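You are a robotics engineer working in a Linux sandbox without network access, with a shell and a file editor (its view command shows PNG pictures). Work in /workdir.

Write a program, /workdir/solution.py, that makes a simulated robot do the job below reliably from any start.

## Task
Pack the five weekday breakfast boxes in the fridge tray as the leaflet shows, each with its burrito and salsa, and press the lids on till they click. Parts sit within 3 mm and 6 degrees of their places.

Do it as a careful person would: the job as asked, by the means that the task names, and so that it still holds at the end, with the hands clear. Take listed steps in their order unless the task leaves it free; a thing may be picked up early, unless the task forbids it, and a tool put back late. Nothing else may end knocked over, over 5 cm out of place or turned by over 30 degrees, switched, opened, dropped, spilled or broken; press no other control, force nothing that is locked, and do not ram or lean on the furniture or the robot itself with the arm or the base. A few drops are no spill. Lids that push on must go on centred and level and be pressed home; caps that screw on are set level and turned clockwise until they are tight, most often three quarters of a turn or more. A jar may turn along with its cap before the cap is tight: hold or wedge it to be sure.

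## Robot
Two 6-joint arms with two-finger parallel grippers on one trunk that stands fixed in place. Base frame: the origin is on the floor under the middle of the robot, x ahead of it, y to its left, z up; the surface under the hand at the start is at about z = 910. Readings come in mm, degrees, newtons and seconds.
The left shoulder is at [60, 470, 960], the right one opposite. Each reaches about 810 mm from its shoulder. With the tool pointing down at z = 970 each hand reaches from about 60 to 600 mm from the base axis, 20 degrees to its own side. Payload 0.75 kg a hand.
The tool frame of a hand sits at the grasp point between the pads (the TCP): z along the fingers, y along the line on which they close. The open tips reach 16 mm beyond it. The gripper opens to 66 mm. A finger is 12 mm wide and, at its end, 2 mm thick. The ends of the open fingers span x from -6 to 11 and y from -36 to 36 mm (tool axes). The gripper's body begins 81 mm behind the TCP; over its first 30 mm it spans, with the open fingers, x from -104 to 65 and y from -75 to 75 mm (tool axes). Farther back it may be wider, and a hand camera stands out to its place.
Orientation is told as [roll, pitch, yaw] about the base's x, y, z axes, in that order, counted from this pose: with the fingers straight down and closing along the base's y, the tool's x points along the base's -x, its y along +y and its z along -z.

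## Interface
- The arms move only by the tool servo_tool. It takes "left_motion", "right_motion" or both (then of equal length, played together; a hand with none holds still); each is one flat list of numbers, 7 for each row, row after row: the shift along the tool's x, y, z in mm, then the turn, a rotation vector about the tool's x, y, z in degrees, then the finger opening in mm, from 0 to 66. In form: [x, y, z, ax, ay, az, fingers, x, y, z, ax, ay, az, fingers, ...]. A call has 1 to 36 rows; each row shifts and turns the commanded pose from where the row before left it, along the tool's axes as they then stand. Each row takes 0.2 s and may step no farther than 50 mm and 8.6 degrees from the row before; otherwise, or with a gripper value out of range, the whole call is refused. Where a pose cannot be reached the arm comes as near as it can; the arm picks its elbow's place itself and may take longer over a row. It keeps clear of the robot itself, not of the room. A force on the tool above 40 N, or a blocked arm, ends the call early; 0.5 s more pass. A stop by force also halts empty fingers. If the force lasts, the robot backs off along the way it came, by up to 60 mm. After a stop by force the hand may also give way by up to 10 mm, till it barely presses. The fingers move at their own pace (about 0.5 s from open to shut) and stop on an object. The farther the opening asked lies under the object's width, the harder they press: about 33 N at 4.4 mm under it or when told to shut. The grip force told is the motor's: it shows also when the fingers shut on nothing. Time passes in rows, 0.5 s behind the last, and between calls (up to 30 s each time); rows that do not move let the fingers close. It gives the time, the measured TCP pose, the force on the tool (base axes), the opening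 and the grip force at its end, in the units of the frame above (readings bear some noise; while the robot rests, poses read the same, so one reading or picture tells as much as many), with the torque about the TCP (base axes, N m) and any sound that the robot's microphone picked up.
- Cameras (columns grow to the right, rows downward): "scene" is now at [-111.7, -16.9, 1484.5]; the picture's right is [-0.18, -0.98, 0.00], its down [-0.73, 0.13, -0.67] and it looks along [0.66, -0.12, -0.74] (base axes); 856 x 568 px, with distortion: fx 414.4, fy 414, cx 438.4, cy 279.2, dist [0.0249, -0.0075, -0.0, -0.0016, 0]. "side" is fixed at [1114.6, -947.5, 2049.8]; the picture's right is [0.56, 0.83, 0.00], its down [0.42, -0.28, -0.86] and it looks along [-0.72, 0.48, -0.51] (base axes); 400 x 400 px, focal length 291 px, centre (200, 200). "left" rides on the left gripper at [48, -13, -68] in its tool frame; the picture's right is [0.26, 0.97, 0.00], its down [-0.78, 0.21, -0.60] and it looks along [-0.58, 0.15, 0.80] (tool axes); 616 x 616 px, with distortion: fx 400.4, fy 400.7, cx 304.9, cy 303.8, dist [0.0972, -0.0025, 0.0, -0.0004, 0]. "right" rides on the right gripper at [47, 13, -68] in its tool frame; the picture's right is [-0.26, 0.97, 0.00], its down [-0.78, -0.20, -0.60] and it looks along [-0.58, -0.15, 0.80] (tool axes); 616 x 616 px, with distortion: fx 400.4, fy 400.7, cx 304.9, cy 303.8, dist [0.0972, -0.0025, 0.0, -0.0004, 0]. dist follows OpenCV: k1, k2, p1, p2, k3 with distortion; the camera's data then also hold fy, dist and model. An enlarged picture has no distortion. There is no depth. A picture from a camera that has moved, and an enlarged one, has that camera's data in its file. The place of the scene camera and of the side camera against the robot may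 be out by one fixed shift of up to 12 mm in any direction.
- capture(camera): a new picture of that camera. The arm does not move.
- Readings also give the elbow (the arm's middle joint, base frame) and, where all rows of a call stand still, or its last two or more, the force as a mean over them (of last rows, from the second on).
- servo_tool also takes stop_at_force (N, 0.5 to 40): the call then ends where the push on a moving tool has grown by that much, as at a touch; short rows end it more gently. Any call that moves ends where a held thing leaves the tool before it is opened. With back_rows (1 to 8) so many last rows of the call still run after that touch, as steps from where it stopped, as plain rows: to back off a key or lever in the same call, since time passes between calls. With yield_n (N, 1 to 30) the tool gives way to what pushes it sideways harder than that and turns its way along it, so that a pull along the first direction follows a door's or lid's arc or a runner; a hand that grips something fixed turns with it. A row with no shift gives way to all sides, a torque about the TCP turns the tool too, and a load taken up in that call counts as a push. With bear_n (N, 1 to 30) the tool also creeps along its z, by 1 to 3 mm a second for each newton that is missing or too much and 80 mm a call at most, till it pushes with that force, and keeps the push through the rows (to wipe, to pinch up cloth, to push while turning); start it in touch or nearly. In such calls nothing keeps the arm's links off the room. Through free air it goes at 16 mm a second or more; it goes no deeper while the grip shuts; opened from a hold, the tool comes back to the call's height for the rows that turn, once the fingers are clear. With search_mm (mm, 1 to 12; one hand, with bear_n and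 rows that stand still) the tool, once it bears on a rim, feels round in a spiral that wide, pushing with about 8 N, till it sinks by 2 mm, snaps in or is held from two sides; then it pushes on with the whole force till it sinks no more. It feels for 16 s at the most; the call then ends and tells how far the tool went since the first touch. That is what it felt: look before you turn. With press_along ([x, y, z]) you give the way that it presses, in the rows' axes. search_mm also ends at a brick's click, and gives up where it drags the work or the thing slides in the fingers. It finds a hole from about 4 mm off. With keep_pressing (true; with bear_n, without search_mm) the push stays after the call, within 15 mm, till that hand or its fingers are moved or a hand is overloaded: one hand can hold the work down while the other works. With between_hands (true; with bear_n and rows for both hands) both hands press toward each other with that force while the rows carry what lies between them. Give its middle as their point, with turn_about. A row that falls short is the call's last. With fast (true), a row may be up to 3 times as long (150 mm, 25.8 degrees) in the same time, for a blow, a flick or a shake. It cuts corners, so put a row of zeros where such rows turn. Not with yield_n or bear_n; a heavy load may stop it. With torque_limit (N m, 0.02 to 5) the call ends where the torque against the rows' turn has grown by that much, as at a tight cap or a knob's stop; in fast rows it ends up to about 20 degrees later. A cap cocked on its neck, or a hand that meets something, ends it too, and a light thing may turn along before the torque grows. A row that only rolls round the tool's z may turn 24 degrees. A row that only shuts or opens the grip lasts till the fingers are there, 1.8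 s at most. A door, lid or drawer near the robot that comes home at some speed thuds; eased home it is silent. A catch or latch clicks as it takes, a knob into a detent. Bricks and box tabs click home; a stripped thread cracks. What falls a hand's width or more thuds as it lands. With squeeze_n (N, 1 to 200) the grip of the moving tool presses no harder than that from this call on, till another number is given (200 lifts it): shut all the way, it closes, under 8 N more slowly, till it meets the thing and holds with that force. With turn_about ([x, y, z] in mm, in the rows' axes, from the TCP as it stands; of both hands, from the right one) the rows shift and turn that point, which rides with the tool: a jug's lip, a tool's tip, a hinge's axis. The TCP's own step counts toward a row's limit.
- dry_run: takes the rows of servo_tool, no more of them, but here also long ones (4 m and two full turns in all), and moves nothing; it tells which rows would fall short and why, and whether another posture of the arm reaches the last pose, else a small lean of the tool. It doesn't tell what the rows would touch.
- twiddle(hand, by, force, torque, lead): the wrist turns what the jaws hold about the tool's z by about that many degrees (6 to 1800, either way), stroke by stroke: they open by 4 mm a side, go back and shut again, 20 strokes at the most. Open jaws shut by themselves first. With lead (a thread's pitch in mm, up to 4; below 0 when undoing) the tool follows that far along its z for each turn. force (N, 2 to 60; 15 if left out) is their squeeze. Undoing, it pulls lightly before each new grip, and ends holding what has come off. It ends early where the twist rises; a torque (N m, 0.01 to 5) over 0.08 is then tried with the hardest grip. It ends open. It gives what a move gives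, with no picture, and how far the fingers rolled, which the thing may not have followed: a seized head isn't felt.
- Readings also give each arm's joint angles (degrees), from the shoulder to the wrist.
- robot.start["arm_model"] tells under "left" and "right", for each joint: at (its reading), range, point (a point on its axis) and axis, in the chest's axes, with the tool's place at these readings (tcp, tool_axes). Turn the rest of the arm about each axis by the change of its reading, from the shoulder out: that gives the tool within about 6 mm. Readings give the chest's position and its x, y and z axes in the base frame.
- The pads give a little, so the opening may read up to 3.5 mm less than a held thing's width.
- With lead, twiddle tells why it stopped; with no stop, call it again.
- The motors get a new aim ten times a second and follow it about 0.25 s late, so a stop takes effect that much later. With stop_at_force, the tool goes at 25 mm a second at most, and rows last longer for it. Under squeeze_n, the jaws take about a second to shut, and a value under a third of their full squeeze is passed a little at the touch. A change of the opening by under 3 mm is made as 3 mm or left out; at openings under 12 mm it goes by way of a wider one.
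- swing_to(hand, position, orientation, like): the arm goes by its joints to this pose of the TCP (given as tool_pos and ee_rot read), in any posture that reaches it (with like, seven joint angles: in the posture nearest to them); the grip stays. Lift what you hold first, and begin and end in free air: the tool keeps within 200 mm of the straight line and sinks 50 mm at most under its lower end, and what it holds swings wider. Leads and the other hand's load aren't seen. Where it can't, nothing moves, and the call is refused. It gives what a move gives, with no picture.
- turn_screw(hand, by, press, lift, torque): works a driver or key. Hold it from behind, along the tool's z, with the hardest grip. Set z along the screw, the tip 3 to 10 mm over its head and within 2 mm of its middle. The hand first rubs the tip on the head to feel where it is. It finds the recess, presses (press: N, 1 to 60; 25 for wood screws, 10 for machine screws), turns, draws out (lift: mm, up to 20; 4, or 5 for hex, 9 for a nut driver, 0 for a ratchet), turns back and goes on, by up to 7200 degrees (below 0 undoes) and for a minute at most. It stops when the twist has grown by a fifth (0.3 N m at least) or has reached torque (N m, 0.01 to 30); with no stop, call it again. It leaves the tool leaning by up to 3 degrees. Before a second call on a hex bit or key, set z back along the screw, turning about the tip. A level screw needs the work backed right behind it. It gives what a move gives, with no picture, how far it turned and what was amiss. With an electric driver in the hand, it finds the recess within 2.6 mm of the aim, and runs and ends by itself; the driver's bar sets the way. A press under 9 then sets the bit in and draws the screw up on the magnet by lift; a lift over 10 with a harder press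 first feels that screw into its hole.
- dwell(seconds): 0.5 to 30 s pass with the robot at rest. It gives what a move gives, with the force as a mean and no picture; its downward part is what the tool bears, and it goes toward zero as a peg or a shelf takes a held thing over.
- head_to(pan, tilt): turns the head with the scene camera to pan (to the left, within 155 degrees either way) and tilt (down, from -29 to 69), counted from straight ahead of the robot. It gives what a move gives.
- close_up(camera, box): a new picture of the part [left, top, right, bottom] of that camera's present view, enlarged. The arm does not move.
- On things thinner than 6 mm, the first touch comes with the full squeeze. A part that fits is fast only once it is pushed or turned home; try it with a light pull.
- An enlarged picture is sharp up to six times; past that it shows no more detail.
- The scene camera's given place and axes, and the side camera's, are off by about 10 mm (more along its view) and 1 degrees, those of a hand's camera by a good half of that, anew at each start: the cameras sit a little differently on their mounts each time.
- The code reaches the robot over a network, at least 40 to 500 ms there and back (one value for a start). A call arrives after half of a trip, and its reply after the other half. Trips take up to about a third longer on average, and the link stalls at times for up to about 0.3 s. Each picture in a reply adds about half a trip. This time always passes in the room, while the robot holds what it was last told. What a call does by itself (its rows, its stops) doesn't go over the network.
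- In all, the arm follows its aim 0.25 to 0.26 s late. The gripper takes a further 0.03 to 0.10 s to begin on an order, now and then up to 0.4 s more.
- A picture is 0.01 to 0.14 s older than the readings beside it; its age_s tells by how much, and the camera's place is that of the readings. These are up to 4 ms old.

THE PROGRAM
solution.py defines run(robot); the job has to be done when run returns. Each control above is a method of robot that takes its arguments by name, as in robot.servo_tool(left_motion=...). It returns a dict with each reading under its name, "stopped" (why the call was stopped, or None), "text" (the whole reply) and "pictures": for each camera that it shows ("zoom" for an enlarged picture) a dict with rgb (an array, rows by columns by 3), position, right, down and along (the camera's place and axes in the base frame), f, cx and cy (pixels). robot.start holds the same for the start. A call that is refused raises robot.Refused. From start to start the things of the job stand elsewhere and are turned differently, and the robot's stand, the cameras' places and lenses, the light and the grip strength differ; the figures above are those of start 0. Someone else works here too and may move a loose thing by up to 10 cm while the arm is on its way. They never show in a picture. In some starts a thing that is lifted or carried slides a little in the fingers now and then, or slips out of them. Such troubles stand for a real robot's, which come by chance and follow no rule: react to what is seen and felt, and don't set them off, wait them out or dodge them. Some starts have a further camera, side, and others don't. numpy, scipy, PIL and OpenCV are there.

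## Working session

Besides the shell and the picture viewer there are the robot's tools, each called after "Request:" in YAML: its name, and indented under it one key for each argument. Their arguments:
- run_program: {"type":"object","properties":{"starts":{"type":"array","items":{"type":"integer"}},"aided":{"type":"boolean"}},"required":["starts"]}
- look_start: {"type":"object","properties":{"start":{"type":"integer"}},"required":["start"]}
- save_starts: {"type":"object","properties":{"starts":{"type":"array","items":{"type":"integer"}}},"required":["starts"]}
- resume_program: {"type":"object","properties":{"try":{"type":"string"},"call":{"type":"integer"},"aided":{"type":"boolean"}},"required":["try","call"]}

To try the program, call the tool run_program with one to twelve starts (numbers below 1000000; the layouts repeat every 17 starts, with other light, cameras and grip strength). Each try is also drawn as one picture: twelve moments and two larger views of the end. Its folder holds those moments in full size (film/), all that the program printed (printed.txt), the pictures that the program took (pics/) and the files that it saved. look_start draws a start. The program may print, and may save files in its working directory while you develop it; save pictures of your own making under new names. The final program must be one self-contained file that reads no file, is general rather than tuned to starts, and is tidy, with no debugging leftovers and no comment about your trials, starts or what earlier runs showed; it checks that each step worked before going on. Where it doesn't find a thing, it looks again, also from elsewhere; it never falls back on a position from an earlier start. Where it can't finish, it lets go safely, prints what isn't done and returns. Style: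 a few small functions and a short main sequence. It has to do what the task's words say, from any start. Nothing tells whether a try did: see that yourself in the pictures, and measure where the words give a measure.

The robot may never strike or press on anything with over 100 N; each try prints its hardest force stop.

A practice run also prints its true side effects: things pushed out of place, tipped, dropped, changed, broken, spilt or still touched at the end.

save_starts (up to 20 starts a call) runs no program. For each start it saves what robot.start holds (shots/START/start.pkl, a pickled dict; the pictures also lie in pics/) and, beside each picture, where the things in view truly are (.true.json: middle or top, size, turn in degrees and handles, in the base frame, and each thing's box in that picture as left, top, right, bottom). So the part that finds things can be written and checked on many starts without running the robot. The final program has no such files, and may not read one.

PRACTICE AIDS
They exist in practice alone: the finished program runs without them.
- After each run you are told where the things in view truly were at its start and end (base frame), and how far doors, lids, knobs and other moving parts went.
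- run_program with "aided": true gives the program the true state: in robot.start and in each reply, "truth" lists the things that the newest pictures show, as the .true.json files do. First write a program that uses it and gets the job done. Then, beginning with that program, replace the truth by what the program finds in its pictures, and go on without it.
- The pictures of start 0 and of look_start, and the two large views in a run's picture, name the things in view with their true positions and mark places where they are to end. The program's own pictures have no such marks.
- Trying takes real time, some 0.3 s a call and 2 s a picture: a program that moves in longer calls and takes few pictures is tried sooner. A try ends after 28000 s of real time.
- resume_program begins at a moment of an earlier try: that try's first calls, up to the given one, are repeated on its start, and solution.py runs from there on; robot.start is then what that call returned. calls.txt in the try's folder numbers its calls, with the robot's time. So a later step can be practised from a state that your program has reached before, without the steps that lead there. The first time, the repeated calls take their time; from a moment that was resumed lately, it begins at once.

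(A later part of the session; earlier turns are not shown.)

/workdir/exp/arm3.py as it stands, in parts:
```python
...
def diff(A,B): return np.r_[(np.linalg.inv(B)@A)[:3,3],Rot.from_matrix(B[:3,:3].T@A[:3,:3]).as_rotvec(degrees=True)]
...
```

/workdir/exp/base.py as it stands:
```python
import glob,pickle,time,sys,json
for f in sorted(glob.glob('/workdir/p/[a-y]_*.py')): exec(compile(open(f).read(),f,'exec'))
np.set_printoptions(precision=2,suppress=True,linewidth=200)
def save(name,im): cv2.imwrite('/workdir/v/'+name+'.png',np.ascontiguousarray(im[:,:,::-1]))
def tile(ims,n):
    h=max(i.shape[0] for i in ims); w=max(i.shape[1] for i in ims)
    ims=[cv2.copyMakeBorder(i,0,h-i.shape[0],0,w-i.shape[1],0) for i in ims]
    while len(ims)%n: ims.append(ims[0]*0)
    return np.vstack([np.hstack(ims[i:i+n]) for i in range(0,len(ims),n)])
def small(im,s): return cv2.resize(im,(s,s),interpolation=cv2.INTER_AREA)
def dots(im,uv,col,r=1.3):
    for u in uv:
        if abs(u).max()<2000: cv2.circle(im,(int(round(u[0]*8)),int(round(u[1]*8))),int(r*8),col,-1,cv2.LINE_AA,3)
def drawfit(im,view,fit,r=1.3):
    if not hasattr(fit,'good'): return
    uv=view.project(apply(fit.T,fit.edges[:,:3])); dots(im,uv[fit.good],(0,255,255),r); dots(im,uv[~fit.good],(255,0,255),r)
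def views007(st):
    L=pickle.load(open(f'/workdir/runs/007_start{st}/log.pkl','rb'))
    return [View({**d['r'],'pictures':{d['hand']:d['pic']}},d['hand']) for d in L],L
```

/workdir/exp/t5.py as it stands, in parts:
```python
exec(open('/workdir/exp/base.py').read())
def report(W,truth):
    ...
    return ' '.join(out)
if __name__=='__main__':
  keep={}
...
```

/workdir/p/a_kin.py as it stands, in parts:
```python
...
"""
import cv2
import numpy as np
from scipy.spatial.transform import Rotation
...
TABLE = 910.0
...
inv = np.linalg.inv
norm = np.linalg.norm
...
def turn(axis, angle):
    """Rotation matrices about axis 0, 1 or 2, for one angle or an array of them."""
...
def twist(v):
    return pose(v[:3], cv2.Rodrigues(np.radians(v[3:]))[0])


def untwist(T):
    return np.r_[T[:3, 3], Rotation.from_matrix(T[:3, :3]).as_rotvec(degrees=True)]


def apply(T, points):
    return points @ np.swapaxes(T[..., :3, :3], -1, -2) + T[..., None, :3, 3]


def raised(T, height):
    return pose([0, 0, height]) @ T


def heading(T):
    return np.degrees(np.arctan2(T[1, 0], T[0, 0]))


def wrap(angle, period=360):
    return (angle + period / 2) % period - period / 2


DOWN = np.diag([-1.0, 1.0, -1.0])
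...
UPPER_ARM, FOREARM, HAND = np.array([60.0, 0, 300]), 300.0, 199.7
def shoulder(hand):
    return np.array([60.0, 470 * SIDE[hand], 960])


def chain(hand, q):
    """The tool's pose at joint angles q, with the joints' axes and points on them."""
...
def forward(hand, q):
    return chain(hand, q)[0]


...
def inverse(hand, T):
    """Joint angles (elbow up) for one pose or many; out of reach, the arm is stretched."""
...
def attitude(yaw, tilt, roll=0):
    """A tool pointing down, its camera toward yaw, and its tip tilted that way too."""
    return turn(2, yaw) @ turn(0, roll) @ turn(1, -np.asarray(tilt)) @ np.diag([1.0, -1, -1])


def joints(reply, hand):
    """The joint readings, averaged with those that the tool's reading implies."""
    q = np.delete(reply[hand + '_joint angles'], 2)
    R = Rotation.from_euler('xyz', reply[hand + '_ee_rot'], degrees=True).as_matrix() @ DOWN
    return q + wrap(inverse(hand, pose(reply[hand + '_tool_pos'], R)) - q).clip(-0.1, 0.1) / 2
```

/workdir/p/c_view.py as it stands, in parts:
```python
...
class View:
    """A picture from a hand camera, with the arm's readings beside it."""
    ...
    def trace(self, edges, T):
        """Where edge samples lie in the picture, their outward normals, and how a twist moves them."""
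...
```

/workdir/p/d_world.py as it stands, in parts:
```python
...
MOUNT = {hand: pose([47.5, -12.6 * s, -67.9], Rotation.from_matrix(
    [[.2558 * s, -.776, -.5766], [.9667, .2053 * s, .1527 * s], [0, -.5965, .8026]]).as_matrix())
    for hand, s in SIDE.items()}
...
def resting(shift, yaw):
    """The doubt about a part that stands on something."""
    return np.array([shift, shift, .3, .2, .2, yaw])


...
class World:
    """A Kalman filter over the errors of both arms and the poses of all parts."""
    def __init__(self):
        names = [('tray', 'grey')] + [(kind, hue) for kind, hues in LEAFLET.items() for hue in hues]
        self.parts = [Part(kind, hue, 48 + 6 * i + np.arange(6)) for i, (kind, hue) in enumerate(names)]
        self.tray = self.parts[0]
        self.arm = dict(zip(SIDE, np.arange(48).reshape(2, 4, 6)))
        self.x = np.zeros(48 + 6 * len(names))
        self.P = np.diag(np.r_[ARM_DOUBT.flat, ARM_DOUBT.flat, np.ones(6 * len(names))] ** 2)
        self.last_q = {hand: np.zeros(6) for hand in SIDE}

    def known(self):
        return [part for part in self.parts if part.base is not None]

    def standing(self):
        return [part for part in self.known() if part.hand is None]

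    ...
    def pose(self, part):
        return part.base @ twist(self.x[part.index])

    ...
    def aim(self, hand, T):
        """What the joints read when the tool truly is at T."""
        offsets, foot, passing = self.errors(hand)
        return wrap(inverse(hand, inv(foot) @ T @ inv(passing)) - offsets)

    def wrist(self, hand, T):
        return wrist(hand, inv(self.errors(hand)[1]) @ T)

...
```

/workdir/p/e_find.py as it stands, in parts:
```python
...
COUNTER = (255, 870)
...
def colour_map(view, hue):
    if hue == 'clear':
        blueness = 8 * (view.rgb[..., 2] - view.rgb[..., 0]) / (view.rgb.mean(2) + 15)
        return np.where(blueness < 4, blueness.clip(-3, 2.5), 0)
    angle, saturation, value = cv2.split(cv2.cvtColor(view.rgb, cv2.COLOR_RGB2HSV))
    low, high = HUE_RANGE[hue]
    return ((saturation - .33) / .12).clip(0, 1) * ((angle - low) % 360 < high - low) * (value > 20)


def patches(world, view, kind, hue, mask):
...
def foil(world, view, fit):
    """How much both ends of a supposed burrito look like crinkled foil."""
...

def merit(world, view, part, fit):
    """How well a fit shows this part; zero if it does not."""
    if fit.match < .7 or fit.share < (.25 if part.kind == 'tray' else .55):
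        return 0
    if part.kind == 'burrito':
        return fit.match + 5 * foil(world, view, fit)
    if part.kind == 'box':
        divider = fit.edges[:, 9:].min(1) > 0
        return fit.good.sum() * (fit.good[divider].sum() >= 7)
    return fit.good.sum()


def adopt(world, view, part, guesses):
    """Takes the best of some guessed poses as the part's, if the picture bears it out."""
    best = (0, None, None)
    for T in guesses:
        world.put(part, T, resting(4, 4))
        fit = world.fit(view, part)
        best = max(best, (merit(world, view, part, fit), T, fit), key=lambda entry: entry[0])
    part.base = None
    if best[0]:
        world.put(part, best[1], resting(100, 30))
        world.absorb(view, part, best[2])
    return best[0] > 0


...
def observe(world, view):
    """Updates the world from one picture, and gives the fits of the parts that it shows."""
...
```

```bash
cd /workdir && python3 - <<'E'
s=open('p/e_find.py').read()
s=s.replace("""    if hue == 'clear':
        blueness = 8 * (view.rgb[..., 2] - view.rgb[..., 0]) / (view.rgb.mean(2) + 15)
        return np.where(blueness < 4, blueness.clip(-3, 2.5), 0)
    angle, saturation, value = cv2.split(cv2.cvtColor(view.rgb, cv2.COLOR_RGB2HSV))
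""","""    angle, saturation, value = cv2.split(cv2.cvtColor(view.rgb, cv2.COLOR_RGB2HSV))
    if hue == 'clear':
        blueness = 8 * (view.rgb[..., 2] - view.rgb[..., 0]) / (view.rgb.mean(2) + 15)
        return np.where(saturation < .35, blueness, np.median(blueness[saturation < .35]))
""")
a=s.index("def merit"); b=s.index("def adopt")
s=s[:a]+'''def merit(world, view, part, fit):
    """How well a fit shows this part; zero if it does not."""
    if fit.match < .72 or fit.share < (.25 if part.kind == 'tray' else .55):
        return 0
    if part.kind == 'burrito':
        return fit.match + 5 * foil(world, view, fit)
    if part.kind in ('box', 'lid'):
        divider = fit.edges[:, 9:].min(1) > 0
        sides = [fit.good[(fit.edges[:, axis] == s) & ~divider] for axis in (6, 7) for s in (1, -1)]
        shown = [side.mean() for side in sides if len(side) >= 6]
        if len(shown) < 3 or min(shown) < .4 or (part.kind == 'box' and fit.good[divider].sum() < 7):
            return 0
    return fit.good.sum()


'''+s[b:]
open('p/e_find.py','w').write(s)
E
cat > p/f_plan.py <<'E'
# ---------------------------------------------------------------- planning grasps

TIP = np.array([2.5, 0, 16.2])            # the middle between the fingertips, in the tool's frame
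REACH = 602.5                             # from the shoulder to the wrist, just short of a straight arm
LOWEST, HIGHEST = np.array([-170, -98, 10, -168, 14, -172]), np.array([170, 64, 165, 168, 121, 172])
OPEN = 66.0
STROKE = {'box': 20, 'burrito': 34, 'cup': 34, 'lid': 26}      # how far a part goes straight down
WIDTH = {'box': 57, 'burrito': 41, 'cup': 42.5, 'lid': 57.5}   # between the fingers
SYMMETRY = {'box': [0], 'burrito': [0, 180], 'cup': range(0, 360, 10), 'lid': [0, 180]}
BODY = np.array([(x, y, z) for x in (-35, 35) for y in range(-75, 76, 25) for z in (-81, -110)]
                + [(x, y, z) for x, z in ((65, -62), (65, -85), (45, -55), (-65, -100), (-83, -97), (-101, -94),
                                          (-110, -117)) for y in (-24, 0, 24)]
                + [(x, y, z) for x in (-38, 38) for y in (-35, 35) for z in (-150, -200, -240)], float)


def hand_points(opening):
    """Points on the hand, and the clearance that each should keep."""
    fingers = [(x, s * (opening / 2 + y), TIP[2] - d) for d in (0, 3, 6, 9, 12, 16, 20, 25, 32, 42, 56, 75)
               for x in (-2.3 - .36 * d, 7.4 + .2 * d) for y in (.1 * d, 2.3 + .43 * min(d, 50)) for s in (1, -1)]
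    points = np.vstack([fingers, BODY])
    return points, np.minimum(.05 * (TIP[2] - points[:, 2]), 5)


def distance(kind, points):
    """How far points in a part's frame lie outside the part."""
    length, width, height = SIZE[kind]
    x, y, z = np.moveaxis(points, -1, 0)
    side = np.hypot(x, y) - width if kind == 'cup' else np.maximum(abs(x) - length, abs(y) - width)
    if kind != 'box':
        return np.maximum(side, z - height)
    wall = np.maximum(abs(side + 1 + .09 * (height - z).clip(0)) - 1, z - height)
    divider = np.maximum(np.maximum(abs(x - DIVIDER) - 1.5, z - 28), side)
    return np.minimum(np.minimum(wall, divider), np.maximum(side, z - 3))


def room_distance(world, points):
    """How far points keep from the counter, the wall, and the leaflet that leans behind the tray."""
    back = inv(world.pose(world.tray))
    x, y, z = np.moveaxis(apply(back, points), -1, 0)
    leaflet = np.maximum(np.maximum((108 + .3 * z - x) * .95, z - 320),
                         np.maximum(y - world.leaflet[1], world.leaflet[0] - y))
    return np.minimum(np.minimum(leaflet, z), COUNTER[1] - points[..., 0])


def clearance(world, points, skip=()):
    """The distance of each point from the nearest thing in the room."""
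    least = room_distance(world, points)
    for part in world.standing():
        T = world.pose(part)
        near = (points[..., 2] < T[2, 3] + 70) & (abs(points[..., :2] - T[:2, 3]).max(-1) < max(SIZE[part.kind]) + 50)
        if part not in skip and near.any():
            least[near] = np.minimum(least[near], distance(part.kind, apply(inv(T), points[near])))
    return least


def hull_points(kind):
    """Points round the underside of a part."""
    length, width, _ = SIZE[kind]
    return np.array([(x, y, 0) for x in np.linspace(-length, length, 9) for y in (-width, 0, width)])


class Grasp:
    """A way to hold a part: T is the tool's pose in the part's frame."""

    def __init__(self, hand, x, y, lowest, yaw, tilt, width, cost):
        R = attitude(yaw, tilt)
        self.T = pose([x, y, lowest + 4.85 * abs(R[2, 0])] - R @ TIP, R)
        self.hand, self.width = hand, width
        self.opening = min(width + (18 if width < 10 else 14), OPEN)
        self.cost = cost + (8 - tilt / 10 if tilt < 0 else (abs(tilt - 30) / 20) ** 2)


def grasps(kind):
    tilts = (-28, -15, 0, 10, 20, 28, 35, 41, 46, 51, 55)
    spots = {'box': [(x, 0, 18, yaw, WIDTH[kind], (x / 60) ** 2) for x in range(-60, 61, 15) for yaw in (0, 180)]
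             + [(x, y * np.sign(yaw), 20, yaw, 3, 5) for x in (-81, DIVIDER, 81) for y in (0, 10) for yaw in (90, -90)],
             'burrito': [(x, 0, 25, 0, WIDTH[kind], (x / 12) ** 2) for x in (-22, -15, -8, 0, 8)],
             'cup': [(0, 0, 31.5, 0, WIDTH[kind], 0)],
             'lid': [(x, 0, 13, skew, WIDTH[kind], (x / 50) ** 2 + abs(skew))
                     for x in range(-60, 61, 15) for skew in (0, -4, 4)]}[kind]
    return [Grasp(hand, x, y, z, yaw, tilt, width, cost)
            for hand in SIDE for x, y, z, yaw, width, cost in spots for tilt in tilts]


def strain(world, hand, tools, stroke):
    """What it costs an arm to bring its tool straight down to these poses; infinite if it can't."""
    q = world.aim(hand, tools)
    w = world.wrist(hand, tools)
    spare = REACH - norm(w + [0, 0, stroke], axis=-1)
    play = np.minimum(q - LOWEST, HIGHEST - q).min(-1)
    able = (spare > 0) & (play > 0) & (norm(w[..., :2], axis=-1) > 190)
    return np.where(able, 3 * np.exp(-abs(spare) / 8) + 2 * np.exp(-abs(play) / 3), np.inf)


class Spot:
    """A place for a part, with the cost of each grasp there. picking: the fingers open wide there."""

    def __init__(self, world, part, T, options, picking, cost=0):
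        self.world, self.part, self.T, self.options, self.picking = world, part, T, options, picking
        self.variants = T @ pose([0, 0, 0], turn(2, np.array(SYMMETRY[part.kind])))
        self.tools = self.variants[:, None] @ np.array([grasp.T for grasp in options])
        self.costs, self.checked = np.full(self.tools.shape[:2], float(cost)), False
        for hand in SIDE:
            own = np.array([grasp.hand == hand for grasp in options])
            self.costs[:, own] += strain(world, hand, self.tools[:, own], STROKE[part.kind])

    def check(self):
        """Adds the cost of coming near other things."""
        openings = np.array([grasp.opening if self.picking else grasp.width + 3 for grasp in self.options])
        for opening in set(openings):
            which = np.isfinite(self.costs) & (openings == opening)
            points, margin = hand_points(opening)
            at = apply(self.tools[which], points)
            slack = clearance(self.world, at, [self.part]) - margin
            if self.part.kind == 'box':
                body = margin > .8
                slack[:, body] = np.minimum(slack[:, body], 3 + distance('box', apply(inv(self.T), at[:, body])) * 3 - 6)
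            slack = slack.min(1, initial=np.inf)
            self.costs[which] += np.where(slack > -1, 2 * np.exp(-slack.clip(-1) / 2), np.inf)
        self.checked = True
        return self

    def tool(self, index):
        return self.tools[self.costs[:, index].argmin(), index]


def is_free(world, part, T, room=10):
    points = apply(T, hull_points(part.kind) + [0, 0, room + 1])
    others = [world.tray] if T[2, 3] > TABLE + 1 else []
    inside = points[:, 0].min() > COUNTER[0] + 8 and abs(points[:, 1]).max() < 530
    flat = [distance(other.kind, apply(inv(world.pose(other)), points) * [1, 1, 0]).min()
            for other in world.standing() if other is not part and other not in others]
    return inside and min(flat + [room_distance(world, points).min()]) > room


def stages(world, part):
    """Free places where a part can be set down for a new grasp: on the counter, a box also on the tray."""
    step = {'box': 30, 'burrito': 30, 'cup': 360, 'lid': 15}[part.kind]
    yaws = range(0, 360 if part.kind == 'box' else 180, step)
    side = np.sign(world.pose(part)[1, 3]) if part.hand is None else SIDE[part.hand]
    places = [(x, y) for x in (310, 350, 385) for y in range(-120, 121, 40)]
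    places += [(x, side * y) for x in (360, 440, 520, 600) for y in (280, 360, 440)]
    poses = [pose([x, y, TABLE], turn(2, yaw)) for x, y in places for yaw in yaws]
    if part.kind == 'box':
        poses += [world.pose(world.tray) @ pose([x, y, 15], turn(2, s * yaw))
                  for yaw, rows in ((90, (-40, -10)), (60, (-10,)), (120, (-10,))) for s in (1, -1)
                  for x in rows for y in np.arange(-3, 4) * PITCH / 2 if yaw == 90 or y % PITCH == 0]
    return [T for T in poses if is_free(world, part, T)]


def plan(world, part, goal, legs=3):
    """The cheapest way to the goal in up to so many carries: its cost, first grasp and first two spots."""
    options = grasps(part.kind)
    fees = np.array([grasp.cost for grasp in options]) + 10
    start = Spot(world, part, world.pose(part), options, True).check()
    end = Spot(world, part, goal, options, False).check()
    held, final = start.costs.min(0) + fees, end.costs.min(0)
    if np.isinf(held.min() + final.min()):
        return np.inf, None, None, None
    direct = held + final
    if direct.min() < 22 or legs == 1:
        return direct.min(), options[direct.argmin()], start, end
    spots = [Spot(world, part, T, options, True) for T in stages(world, part)]
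    while True:
        table = np.array([spot.costs.min(0) for spot in spots] + [final + np.inf])
        best, reached, trail = (direct.min(), [direct.argmin()], []), held, []
        for _ in range(legs - 1):
            came_by = (reached + table).argmin(1)
            onward = (reached + table).min(1)[:, None] + table + fees
            trail.append((onward.argmin(0), came_by))
            reached = onward.min(0)
            if (reached + final).min() < best[0]:
                best = ((reached + final).min(), [(reached + final).argmin()], [])
                for left_from, grasp_before in reversed(trail):
                    best[2].insert(0, spots[left_from[best[1][0]]])
                    best[1].insert(0, grasp_before[left_from[best[1][0]]])
        unchecked = [spot for spot in best[2] if not spot.checked]
        if not unchecked:
            return best[0], options[best[1][0]], start, (best[2] + [end])[0]
        for spot in unchecked:
            spot.check()


def goal_pose(world, kind, day):
    """Where a part of this kind belongs on this day: a box in its pocket, the rest in or on that box."""
    if kind == 'box':
        return world.pose(world.tray) @ pose([8.6, (2 - day) * PITCH, 3])
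    box, = [part for part in world.parts if part.kind == 'box' and part.day == day]
    return world.pose(box) @ pose({'burrito': [24.5, 0, 2.5], 'cup': [-55.5, 0, 2.5], 'lid': [0, 0, 24]}[kind])


E
cat > exp/plan_sim.py <<'E'
exec(open('/workdir/exp/base.py').read())
def layout(st,rng=None):
    th=[]
    for s in (st,st+17,st+34,st+51,st+68):
        for f in glob.glob(f'/workdir/shots/{s}/pics/*.true.json'):
            tj=json.load(open(f)); th+=tj if isinstance(tj,list) else tj['things']
    U={(t['name'],tuple(t['centre'])):t for t in th}.values(); W=World()
    P=lambda t:pose([*t['centre'][:2],910],turn(2,t['yaw']+90))
    W.put(W.tray,P([t for t in U if 'tray' in t['name']][0]),resting(1,1))
    def fill(kind,hues,ts):
        for h,t in zip(hues,ts): W.put([p for p in W.parts if p.kind==kind and p.hue==h and p.base is None][0],t,resting(1,1))
    fill('box',['green','red','blue','orange','yellow'],[P(t) for t in sorted([t for t in U if 'box' in t['name']],key=lambda t:t['centre'][0])])
    b=[t for t in U if 'burr' in t['name']]; fill('burrito',[t['name'].split('-')[0] for t in b],[P(t) for t in b])
    fill('cup',['red','green','red','red','green'],[P(t) for t in sorted([t for t in U if 'cup' in t['name']],key=lambda t:-t['centre'][1])])
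    W.leaflet=leaflet_span(W); return W
def leaflet_span(world):
    back=inv(world.pose(world.tray)); span=[-260,260]
    for part in world.standing()[1:]:
        p=apply(back@world.pose(part),hull_points(part.kind)); p=p[p[:,0]>115]
        if len(p): span=[max(span[0],p[:,1].max()+8),span[1]] if p[0,1]<0 else [span[0],min(span[1],p[:,1].min()-8)]
    return span
def desc(g,T):
    t=np.degrees(np.arctan2(np.hypot(*g.T[:2,2]),-g.T[2,2]))*np.sign(g.T[2,0]+1e-9); tip=apply(g.T,TIP[None])[0]
    return f"{g.hand[0].upper()}{'p' if g.width<10 else ''}{tip[0]:.0f}/{t:.0f}"
def simulate(W,kinds):
    out=[]
    for kind in kinds:
        for _ in range(5):
            best=(np.inf,)
            for day in range(4,-1,-1):
                if any(p.kind==kind and p.day==day for p in W.parts): continue
                for p in W.known():
                    if p.kind==kind and p.hue==LEAFLET[kind][day] and p.day is None:
                        c=plan(W,p,goal_pose(W,kind,day))[0]
                        if c<best[0]: best=(c,p,day)
                if best[0]<np.inf: break
            if best[0]==np.inf: out.append('STUCK '+kind); return out
            c,p,day=best; s=f'{DAYS[day][:2]}[{c:.0f}]'
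            for leg in range(4):
                G=goal_pose(W,kind,day); c,g,a,b=plan(W,p,G); s+=' '+desc(g,b.T); W.put(p,b.T,resting(1,1))
                if b.T is G: break
                s+=f'>({b.T[0,3]:.0f},{b.T[1,3]:.0f},{heading(b.T):.0f})'
            p.day=day; out.append(s)
        out.append('\n   ')
    return out
if __name__=='__main__':
  for st in map(int,sys.argv[1:]):
    t=time.time(); W=layout(st); print(st,round(W.tray.base[1,3]),' '.join(simulate(W,['box','burrito','cup'])),round(time.time()-t),flush=True)
E
timeout 550 python3 exp/plan_sim.py 0 1 2 4 > /tmp/o1 & timeout 550 python3 exp/plan_sim.py 6 9 13 15 >/tmp/o2; wait; cat /tmp/o1 /tmp/o2
```

```text
0 -74 FR[21] L0/35>(506,12,90) R-30/35 TH[21] L30/35>(506,12,90) R-30/35 WE[26] Lp81/35>(506,-31,90) R-15/35 TU[12] L-45/35 MO[10] L0/28 
    FR[12] R0/20 TH[15] R0/20 WE[13] R0/41 TU[17] L-15/46 MO[12] L0/35 
    FR[10] R0/28 TH[10] R0/28 WE[10] R0/35 TU[10] R0/35 MO[12] R0/51 
    12
1 26 FR[22] L-15/35>(507,26,90) R-45/35 TH[17] Lp-81/41 TU[15] Lp-31/35 MO[10] L0/28 STUCK box 5
2 -85 FR[21] L-15/35>(506,43,91) R-30/41 TH[21] L15/35>(507,0,91) R-30/35 TU[27] Lp81/28>(520,440,-60) L-60/35 WE[38] Lp-81/51>(600,440,30) Lp-81/46 MO[10] L0/35 
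    FR[12] R0/20 TH[12] R0/28 WE[14] R0/35 MO[13] L0/35 STUCK burrito 14
4 -74 FR[21] L15/35>(506,12,90) R-30/35 TH[21] L15/35>(506,12,90) R-30/35 WE[32] Lp81/28>(440,440,0) Lp-81/46 TU[26] Lp81/28>(520,440,-60) L-45/35 MO[10] L0/28 
    FR[12] R0/20 TH[12] R0/28 WE[13] R0/41 TU[17] L-15/46 MO[12] L0/35 
    FR[10] R0/28 TH[10] R0/28 WE[10] R0/35 TU[10] R0/35 MO[12] R0/51 
    22Traceback (most recent call last):
  File "/workdir/exp/plan_sim.py", line 48, in <module>
    t=time.time(); W=layout(st); print(st,round(W.tray.base[1,3]),' '.join(simulate(W,['box','burrito','cup'])),round(time.time()-t),flush=True)
                     ~~~~~~^^^^
  File "/workdir/exp/plan_sim.py", line 13, in layout
    b=[t for t in U if 'burr' in t['name']]; fill('burrito',[t['name'].split('-')[0] for t in b],[P(t) for t in b])
                                             ~~~~^^^^^^^^^^^^^^^^^^^^^^^^^^^^^^^^^^^^^^^^^^^^^^^^^^^^^^^^^^^^^^^^^^
  File "/workdir/exp/plan_sim.py", line 11, in fill
    for h,t in zip(hues,ts): W.put([p for p in W.parts if p.kind==kind and p.hue==h and p.base is None][0],t,resting(1,1))
                                   ~~~~~~~~~~~~~~~~~~~~~~~~~~~~~~~~~~~~~~~~~~~~~~~~~~~~~~~~~~~~~~~~~~~~^^^
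IndexError: list index out of range
```

```bash
cd /workdir && python3 - <<'E'
s=open('p/f_plan.py').read()
s=s.replace('''            at = apply(self.tools[which], points)
            slack = clearance(self.world, at, [self.part]) - margin
            if self.part.kind == 'box':
                body = margin > .8
                slack[:, body] = np.minimum(slack[:, body], 3 + distance('box', apply(inv(self.T), at[:, body])) * 3 - 6)
            slack = slack.min(1, initial=np.inf)
''','''            slack = (clearance(self.world, apply(self.tools[which], points), [self.part]) - margin).min(1)
''')
s=s.replace('''    return [Grasp(hand, x, y, z, yaw, tilt, width, cost)
            for hand in SIDE for x, y, z, yaw, width, cost in spots for tilt in tilts]
''','''    options = [Grasp(hand, x, y, z, yaw, tilt, width, cost)
               for hand in SIDE for x, y, z, yaw, width, cost in spots for tilt in tilts]
    return [grasp for grasp in options if distance(kind, apply(grasp.T, hand_points(grasp.opening)[0])).min() > .9]
''').replace("def grasps(kind):","@cache\ndef grasps(kind):").replace("def hand_points","@cache\ndef hand_points")
s=s.replace("def room_distance",'''def leaflet_span(world):
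    """Between which y of the tray's frame the leaflet can stand, given the parts beside it."""
    right, left = -260, 260
    for part in world.standing():
        points = apply(inv(world.pose(world.tray)) @ world.pose(part), hull_points(part.kind))
        for y in points[points[:, 0] > 115, 1]:
            right, left = (right, min(left, y - 8)) if y > 0 else (max(right, y + 8), left)
    return right, left


def room_distance''')
open('p/f_plan.py','w').write(s)
s=open('p/a_kin.py').read()
s=s.replace("import cv2\n","from functools import cache\n\nimport cv2\n")
open('p/a_kin.py','w').write(s)
s=open('p/d_world.py').read()
s=s.replace("for hand in SIDE}\n\n    def known","for hand in SIDE}\n        self.leaflet = (-260, 260)\n\n    def known")
open('p/d_world.py','w').write(s)
s=open('exp/plan_sim.py').read()
a=s.index("def leaflet_span"); b=s.index("def desc"); s=s[:a]+s[b:]
s=s.replace("    U={(t['name'],tuple(t['centre'])):t for t in th}.values(); W=World()","""    U=[]; W=World()
    for t in th:
        if all(norm(np.subtract(t['centre'],u['centre']))>38 for u in U): U.append(t)""")
open('exp/plan_sim.py','w').write(s)
E
cat > p/g_move.py <<'E'
# ---------------------------------------------------------------- moving an arm

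GIVE = np.array([.2, .15, .09, .3, .3, .3])          # how far each joint yields, in degrees per N m
FRICTION = np.array([.17, .2, .2, .3, .25, .3])      # how far each trails its command, unloaded
SAFE = TABLE + 72                                    # nothing on the counter stands as high as this


def torques(hand, q, push):
    """The joints' load from the arm's weight, and from pushing on something with the tool."""
    T, axes, points = chain(hand, q)
    elbow, centre, z = points[2], points[3], T[:3, 2]
    masses = [(.8, .3 * points[1] + .7 * elbow, 2), (.73, .35 * elbow + .65 * centre, 3), (.12, centre + 50 * z, 5),
              (.85, centre + 115 * z - 12 * T[:3, 0], 6)]
    loads = [(at, [0, 0, -9.81 * mass], count) for mass, at, count in masses] + [(T[:3, 3], -np.asarray(push), 6)]
    return sum((axes * np.cross(at - points, force)).sum(1) * (np.arange(6) < count) for at, force, count in loads) / 1e3


def eased(count):
    return (1 - np.cos(np.pi * np.arange(1, count + 1) / count)) / 2


def between(A, B, share):
    R = cv2.Rodrigues(np.radians(untwist(inv(A) @ B)[3:]) * share)[0]
    return pose(A[:3, 3] + share * (B[:3, 3] - A[:3, 3]), A[:3, :3] @ R)


class Arm:
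    """Drives one arm by true tool poses, making up for its sag and for the friction in its joints."""

    def __init__(self, robot, world, hand):
        self.robot, self.world, self.hand = robot, world, hand
        self.reply, self.q = robot.start, joints(robot.start, hand)
        self.sent = None                  # the commanded pose; None while it is not known
        self.opening = OPEN
        self.sense = np.ones(6, int)      # which way each joint moved last
        self.trim = np.zeros((6, 2))      # the lag that the model misses, for each joint and sense

    def call(self, name, **arguments):
        self.reply = getattr(self.robot, name)(**arguments)
        self.q = joints(self.reply, self.hand)
        return self.reply

    def read(self, name):
        return self.reply[f'{self.hand}_{name}']

    def pose(self):
        return self.world.tool(self.hand, self.q)

    def load(self):
        return next((part for part in self.world.known() if part.hand == self.hand), None)

    def lag(self, q, push=(0, 0, 0)):
        load = torques(self.hand, q, push)
        return GIVE * load - self.sense * (FRICTION + .075 * abs(load)) + self.trim[range(6), (self.sense + 1) // 2]

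    def swing(self, q):
        """Commands these joint angles outright, which makes the commanded pose known."""
        T = forward(self.hand, q)
        self.call('swing_to', hand=self.hand, position=T[:3, 3].tolist(), like=np.insert(q, 2, 0).tolist(),
                  orientation=Rotation.from_matrix(T[:3, :3] @ DOWN).as_euler('xyz', degrees=True).tolist())
        self.sent = T

    def send(self, poses, **options):
        """Commands the tool through these poses; False if the robot stopped on the way."""
        rows = []
        for T in poses:
            step = untwist(inv(self.sent) @ T)
            count = int(max(norm(step[:3]) / 48, norm(step[3:]) / 8.3)) + 1
            way = [self.sent] + [between(self.sent, T, k / count) for k in range(1, count + 1)]
            rows += [[*untwist(inv(A) @ B), self.opening] for A, B in zip(way, way[1:])]
            self.sent = T
        for chunk in np.array_split(rows, (len(rows) + 35) // 36):
            if self.call('servo_tool', **{self.hand + '_motion': chunk.ravel().tolist()}, **options)['stopped']:
                self.sent = None
                return False
        return True

    def follow(self, path, push=(0, 0, 0), free=True):
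        """Moves through joint readings; in free air it also learns how the joints trail."""
        if self.sent is None:
            self.swing(self.q - self.lag(self.q))
        poses, last, moved = [], self.q.copy(), np.zeros(6, bool)
        for q in path:
            moving = abs(q - last) > .02
            self.sense[moving], last[moving] = np.sign(q - last)[moving], q[moving]
            moved |= moving
            poses.append(forward(self.hand, q - self.lag(q, push)))
        if not self.send(poses):
            return False
        if free:
            self.trim[range(6), (self.sense + 1) // 2] += moved * (self.q - path[-1]).clip(-.4, .4)
        return True

    def settle(self, T, tolerance=.5):
        """Corrects the last error, judged at the tool and a part's length from it."""
        probes = np.array([TIP, TIP + [60, 0, 0], TIP - [60, 0, 0]])
        for _ in range(4):
            if norm(apply(self.pose(), probes) - apply(T, probes), axis=1).max() < tolerance:
                break
            goal = self.world.aim(self.hand, T)
            if not self.follow([np.where(abs(goal - self.q) > [.02, .025, .04, .1, .08, .12], goal, self.q)]):
                return False
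        return True

    def within_reach(self, T):
        """The pose, drawn level toward the shoulder if it lies too far."""
        w = self.world.wrist(self.hand, T)
        room = np.sqrt(max((REACH + .5) ** 2 - w[2] ** 2, 0))
        return pose([*(w[:2] * min(room / norm(w[:2]) - 1, 0)), 0]) @ T

    def straight(self, A, B, step):
        count = int(max(norm(B[:3, 3] - A[:3, 3]), 4 * norm(untwist(inv(A) @ B)[3:])) / step * 1.5) + 1
        return [self.within_reach(between(A, B, share)) for share in eased(count)]

    def glide(self, T, step=12, **options):
        """A straight move, of up to step mm in each fifth of a second."""
        return self.follow(self.world.aim(self.hand, np.array(self.straight(self.pose(), T, step))), **options)

    def points(self):
        """Points on the hand and on what it holds, in the tool's frame."""
        part, points = self.load(), hand_points(OPEN)[0]
        return np.vstack([points, apply(self.world.pose(part), hull_points(part.kind))]) if part else points

    def above(self, T):
        """The pose, lifted until the hand and its load pass over everything."""
        return self.within_reach(raised(T, max(SAFE - apply(T, self.points())[:, 2].min(), 0)))

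    def arcs(self, A, B):
        """Ways from A to B round the shoulder, the plainest first."""
        ends = []
        for T in (A, B):
            w = wrist(self.hand, T)
            angles = Rotation.from_matrix(T[:3, :3] @ np.diag([1, -1, -1])).as_euler('ZXY', degrees=True)
            ends.append(np.r_[np.degrees(np.arctan2(w[1], w[0])), norm(w[:2]), w[2], angles])
        start, change = ends[0], ends[1] - ends[0]
        short = wrap(change[3])
        for draw, level in ((0, 0), (50, 0), (0, .7), (100, .5), (170, .8), (100, 1.3)):
            for change[3] in (short, short - 360 * np.sign(short)):
                share = eased(int(max(norm(A[:3, 3] - B[:3, 3]) / 28, abs(change[3]) / 5.5, draw / 10, 4)) + 1)
                azimuth, radius, z, yaw, roll, pitch = (start + share[:, None] * change).T
                bulge = np.sin(np.pi * share)
                R = attitude(yaw, -pitch * (1 - level * bulge), roll)
                w = turn(2, azimuth)[:, :, 0] * (radius - draw * bulge)[:, None] + z[:, None] * [0, 0, 1]
                yield np.array([self.above(T) for T in pose(shoulder(self.hand) + w + HAND * R[:, :, 2], R)])

    def travel(self, T):
        """Goes up, over everything and down to T."""
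        here = self.pose()
        A, B, points = self.above(here), self.above(T), self.points()
        needed = min(room_distance(self.world, apply(np.array([A, B]), points)).min() - 2, 12)
        for arc in self.arcs(A, B):
            q = self.world.aim(self.hand, np.array([A, *arc]))
            if ((q > LOWEST - 2.5) & (q < HIGHEST + 2.5)).all() and abs(np.diff(q, axis=0)).max() < 35 \
                    and room_distance(self.world, apply(arc, points)).min() > needed:
                break
        else:
            q = np.linspace(*self.world.aim(self.hand, np.array([A, B])), 30)
            arc = [self.above(self.world.tool(self.hand, angles)) for angles in q]
        way = self.straight(here, A, 22) + list(arc) + self.straight(B, T, 22)
        return self.follow(self.world.aim(self.hand, np.array(way)))

    def fingers(self, opening, **options):
        self.opening = opening
        if self.sent is None:
            self.swing(self.q - self.lag(self.q))
        self.send([self.sent], **options)

    def look(self):
        return observe(self.world, View(self.call('capture', camera=self.hand), self.hand))


E
cat > p/h_job.py <<'E'
# ---------------------------------------------------------------- looking round

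# Where each camera goes to look down on the counter: x, y on the hand's own side, z, yaw and tilt.
SURVEY = [(470, 60, 1180, -20, 40), (400, 110, 1200, -75, 30), (400, 330, 1270, 10, 36), (600, 350, 1260, 15, 46),
          (330, 470, 1250, -30, 26), (560, 480, 1260, -25, 44), (640, 290, 1180, 8, 55), (340, 230, 1220, -70, 28),
          (520, 200, 1260, -5, 42), (400, 40, 1130, -20, 36), (660, 450, 1180, -25, 55), (450, 400, 1180, -70, 30)]


def vantage(hand, x, y, z, yaw, tilt):
    """The tool's pose that puts its camera at x, y, z."""
    R = attitude(yaw, tilt)
    return pose([x, y, z] - R @ MOUNT[hand][:3, 3], R)


def look_from(arm, x, y, z, yaw, tilt):
    s = SIDE[arm.hand]
    arm.opening = OPEN
    arm.travel(vantage(arm.hand, x, s * y, z, s * yaw, tilt))
    return arm.look()


def park(arm):
    q = arm.world.aim(arm.hand, arm.pose())
    arm.travel(vantage(arm.hand, 380, SIDE[arm.hand] * 440, 1230, np.sign(q[5]) * SIDE[arm.hand] * 30, 25))


E
cat > exp/dev.py <<'E'
import pickle as _pk, time as _tm
_LOG=open('log.txt','w'); _N=[0]; _T0=_tm.time()
def dlog(*a): print(*a,file=_LOG,flush=True)
np.set_printoptions(precision=2,suppress=True,linewidth=200)
def snapshot(w): return dict(x=w.x.copy(),P=w.P.astype(np.float32),parts=[(p.base,p.hand,p.day) for p in w.parts],last_q=dict(w.last_q),leaflet=w.leaflet)
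_call=Arm.call
def _dcall(self,name,**a):
    r=_call(self,name,**a); _N[0]+=1
    extra=[l for l in r['text'].split('\n') if not l.startswith(('t:','left','right','chest','head'))]
    if r.get('stopped') or (extra and name!='capture'): dlog('   !',_N[0],name,r.get('stopped'),extra)
    if name=='capture':
        pic={k:v for k,v in r['pictures'][self.hand].items()}; pic['rgb']=cv2.imencode('.png',pic['rgb'])[1]
        with open('looks.pkl','ab') as f: _pk.dump(dict(n=_N[0],hand=self.hand,reply={**r,'pictures':{self.hand:pic}},world=snapshot(self.world)),f)
    return r
Arm.call=_dcall
_look=Arm.look
def _dlook(self,*a,**k):
    t=_tm.process_time(); f=_look(self,*a,**k)
    dlog('  look',_N[0],self.hand[0],'t=%.0f cpu=%.1f'%(self.reply['t'],_tm.process_time()-t),' '.join('%s%s:%.2f/%d'%(p.hue[0],p.kind[:3],x.match,x.seen) for p,x in f.items())); return f
Arm.look=_dlook
def perr(arm,T):
    A=arm.pose(); return np.r_[apply(A,TIP[None])[0]-apply(T,TIP[None])[0],untwist(inv(T)@A)[3:]]
_settle=Arm.settle
def _dsettle(self,T,*a,**k):
    e=perr(self,T); n=_N[0]; r=_settle(self,T,*a,**k); dlog('   settle',_N[0],e,'->',perr(self,T),_N[0]-n,'d=%.0f'%norm(self.world.wrist(self.hand,T))); return r
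Arm.settle=_dsettle
def show(w):
    for p in w.parts: dlog(' ',p,'?' if p.base is None else '%.1f %.1f %.1f %.1f'%(*w.pose(p)[:3,3],heading(w.pose(p))),p.hand or '',p.day)
E
cat > exp/e4.py <<'E'
def run(robot):
    world=World(); arms={h:Arm(robot,world,h) for h in SIDE}
    for arm in arms.values():
        T=vantage(arm.hand,380,SIDE[arm.hand]*440,1230,SIDE[arm.hand]*30,25); arm.swing(inverse(arm.hand,T)); arm.look()
    for arm in arms.values():
        for v in SURVEY:
            look_from(arm,*v); s=SIDE[arm.hand]
            dlog('    missing',[str(p) for p in world.parts if p.base is None], arm.q)
            if v in SURVEY[:7]: arm.settle(arm.within_reach(vantage(arm.hand,v[0],s*v[1],v[2],s*v[3],v[4])))
        dlog(arm.trim.T); park(arm)
    show(world); _pk.dump(snapshot(world),open('world.pkl','wb')); print(_tm.time()-_T0)
E
python3 - <<'E'
s=open('/workdir/p/f_plan.py').read()
s=s.replace("    back = inv(world.pose(world.tray))\n    x, y, z = np.moveaxis(apply(back, points), -1, 0)","    tray = pose([545, 0, TABLE]) if world.tray.base is None else world.pose(world.tray)\n    x, y, z = np.moveaxis(apply(inv(tray), points), -1, 0)")
open('/workdir/p/f_plan.py','w').write(s)
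E
cat > exp/fake.py <<'E'
# kinematic stand-in for the robot, to catch errors in motion code
class Fake:
    class Refused(Exception): pass
    def __init__(s,st=0):
        s.start=pickle.load(open(f'/workdir/shots/{st}/start.pkl','rb')); s.T={h:forward(h,joints(s.start,h)) for h in SIDE}; s.t=0; s.op={h:66. for h in SIDE}; s.trace=[]
    def reply(s):
        r=dict(t=s.t,stopped=None,text='',pictures={})
        for h in SIDE:
            q=inverse(h,s.T[h]); T=forward(h,q); r[h+'_joint angles']=np.insert(q,2,0); r[h+'_tool_pos']=T[:3,3]; r[h+'_opening']=s.op[h]; r[h+'_grip_force']=0
            r[h+'_ee_rot']=Rotation.from_matrix(T[:3,:3]@DOWN).as_euler('xyz',degrees=True)
        return r
    def swing_to(s,hand,position,orientation,like): s.T[hand]=pose(position,Rotation.from_euler('xyz',orientation,degrees=True).as_matrix()@DOWN); s.t+=2; return s.reply()
    def servo_tool(s,left_motion=None,right_motion=None,**k):
        h='left' if left_motion else 'right'; rows=np.reshape(left_motion or right_motion,(-1,7)); assert len(rows)<=36
        for r in rows:
            assert norm(r[:3])<=50 and norm(r[3:6])<=8.6; q0=inverse(h,s.T[h]); s.T[h]=s.T[h]@twist(r[:6]); s.op[h]=r[6]; q=inverse(h,s.T[h])
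            if abs(q-q0).max()>25 or abs(q[5])>175 or norm(wrist(h,s.T[h]))>605.5: print('  bad row',h,q0,q)
            s.trace.append((h,s.T[h]))
        s.t+=.2*len(rows)+.6; return s.reply()
E
cat > /tmp/a.py <<'E'
exec(open('/workdir/exp/base.py').read()); exec(open('/workdir/exp/fake.py').read())
Arm.look=lambda s:None
robot=Fake(); world=World(); arms={h:Arm(robot,world,h) for h in SIDE}
for arm in arms.values():
    T=vantage(arm.hand,380,SIDE[arm.hand]*440,1230,SIDE[arm.hand]*30,25); arm.swing(inverse(arm.hand,T)); print(arm.q)
    for v in SURVEY:
        t=robot.t; look_from(arm,*v); print(v,arm.q,round(norm(wrist(arm.hand,arm.pose()))),round(robot.t-t,1),room_distance(world,apply(arm.pose(),arm.points())).min().round())
    t=robot.t; park(arm); print(arm.q,robot.t-t); break
E
python3 /tmp/a.py
```

```text
[  20.56  -17.99   95.38  -19.09   86.32 -130.96]
(470, 60, 1180, -20, 40) [  52.67   24.95   54.95  -22.14   64.71 -144.46] 563 4.0 185.0
(400, 110, 1200, -75, 30) [ 40.72   6.01  74.5   16.8   73.1  144.8 ] 516 14.8 205.0
(400, 330, 1270, 10, 36) [  37.11  -12.54   85.74  -25.88   80.71 -134.47] 483 13.2 267.0
(600, 350, 1260, 15, 46) [  21.49   22.25   47.2   -26.7    72.3  -144.05] 576 2.6 85.0
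(330, 470, 1250, -30, 26) [-12.55 -30.66 101.49  17.24  89.61 140.35] 428 15.0 242.0
(560, 480, 1260, -25, 44) [ -7.74   6.42  70.    24.4   66.34 145.  ] 528 3.0 163.0
(640, 290, 1180, 8, 55) [  25.26   28.34   57.27  -36.07   50.08 -134.52] 558 15.6 18.0
(340, 230, 1220, -70, 28) [ 32.24 -15.69  95.86  17.15  77.24 141.71] 448 13.8 215.0
(520, 200, 1260, -5, 42) [  38.98   17.9    53.02  -22.9    73.73 -146.67] 566 14.4 173.0
(400, 40, 1130, -20, 36) [  60.58   20.62   71.43  -25.94   61.67 -132.36] 524 2.8 123.0
(660, 450, 1180, -25, 55) [ -3.12  23.05  66.02  33.69  44.33 137.68] 538 17.6 120.0
(450, 400, 1180, -70, 30) [ -4.4   -3.64  91.88  29.    83.61 104.29] 462 3.4 174.0
[  20.56  -17.6    95.38  -19.07   86.46 -130.96] 12.799999999999997
```

```bash
cd /workdir && python3 - <<'E'
s=open('p/h_job.py').read()
a=s.index("SURVEY ="); b=s.index("def vantage")
s=s[:a]+'''SURVEY = [(480, 70, 1190, -20, 40), (330, 40, 1200, -35, 30), (320, 280, 1250, -10, 30), (500, 330, 1270, 10, 38),
          (640, 380, 1260, 15, 49), (520, 520, 1270, 30, 38), (330, 500, 1250, 35, 28), (650, 480, 1190, -25, 54),
          (450, 430, 1220, -60, 30), (530, 240, 1240, -50, 40), (360, 150, 1200, -80, 28), (300, 380, 1200, -50, 25)]


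'''+s[b:]
open('p/h_job.py','w').write(s)
E
python3 /tmp/a.py; cat > build.sh <<'E'
#!/bin/bash
cd /workdir; cat p/[a-y]_*.py exp/dev.py "$@" > solution.py
E
chmod +x build.sh; ./build.sh exp/e4.py
```

```text
[  20.56  -17.99   95.38  -19.09   86.32 -130.96]
(480, 70, 1190, -20, 40) [  50.99   24.97   52.99  -20.84   65.9  -146.94] 566 3.8 194.0
(330, 40, 1200, -35, 30) [  65.2    10.27   68.51  -15.18   73.74 -148.86] 532 2.2 207.0
(320, 280, 1250, -10, 30) [  50.17  -21.39   95.65  -19.48   81.92 -140.58] 449 2.8 246.0
(500, 330, 1270, 10, 38) [  28.      4.43   67.7   -22.92   76.88 -142.92] 534 2.6 195.0
(640, 380, 1260, 15, 49) [  16.57   29.93   35.89  -24.7    71.12 -149.61] 592 2.2 66.0
(520, 520, 1270, 30, 38) [   3.18    2.57   69.43  -20.41   75.   -147.23] 530 2.4 197.0
(330, 500, 1250, 35, 28) [  11.72  -27.83  100.55  -20.     87.91 -136.07] 431 2.6 240.0
(650, 480, 1190, -25, 54) [ -6.83  21.64  65.98  34.95  48.43 135.27] 538 14.6 148.0
(450, 430, 1220, -60, 30) [ -8.11  -5.77  86.37  27.68  87.11 113.36] 481 2.8 215.0
(530, 240, 1240, -50, 40) [ 20.8   11.26  65.84  19.73  68.07 149.18] 539 2.6 154.0
(360, 150, 1200, -80, 28) [ 39.21  -2.24  85.81  18.51  74.98 137.75] 482 2.4 194.0
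(300, 380, 1200, -50, 25) [  7.66 -34.63 113.92  16.66  82.9  138.33] 379 2.8 189.0
[  20.56  -17.72   95.43  -19.09   86.43 -130.96] 13.599999999999994
```

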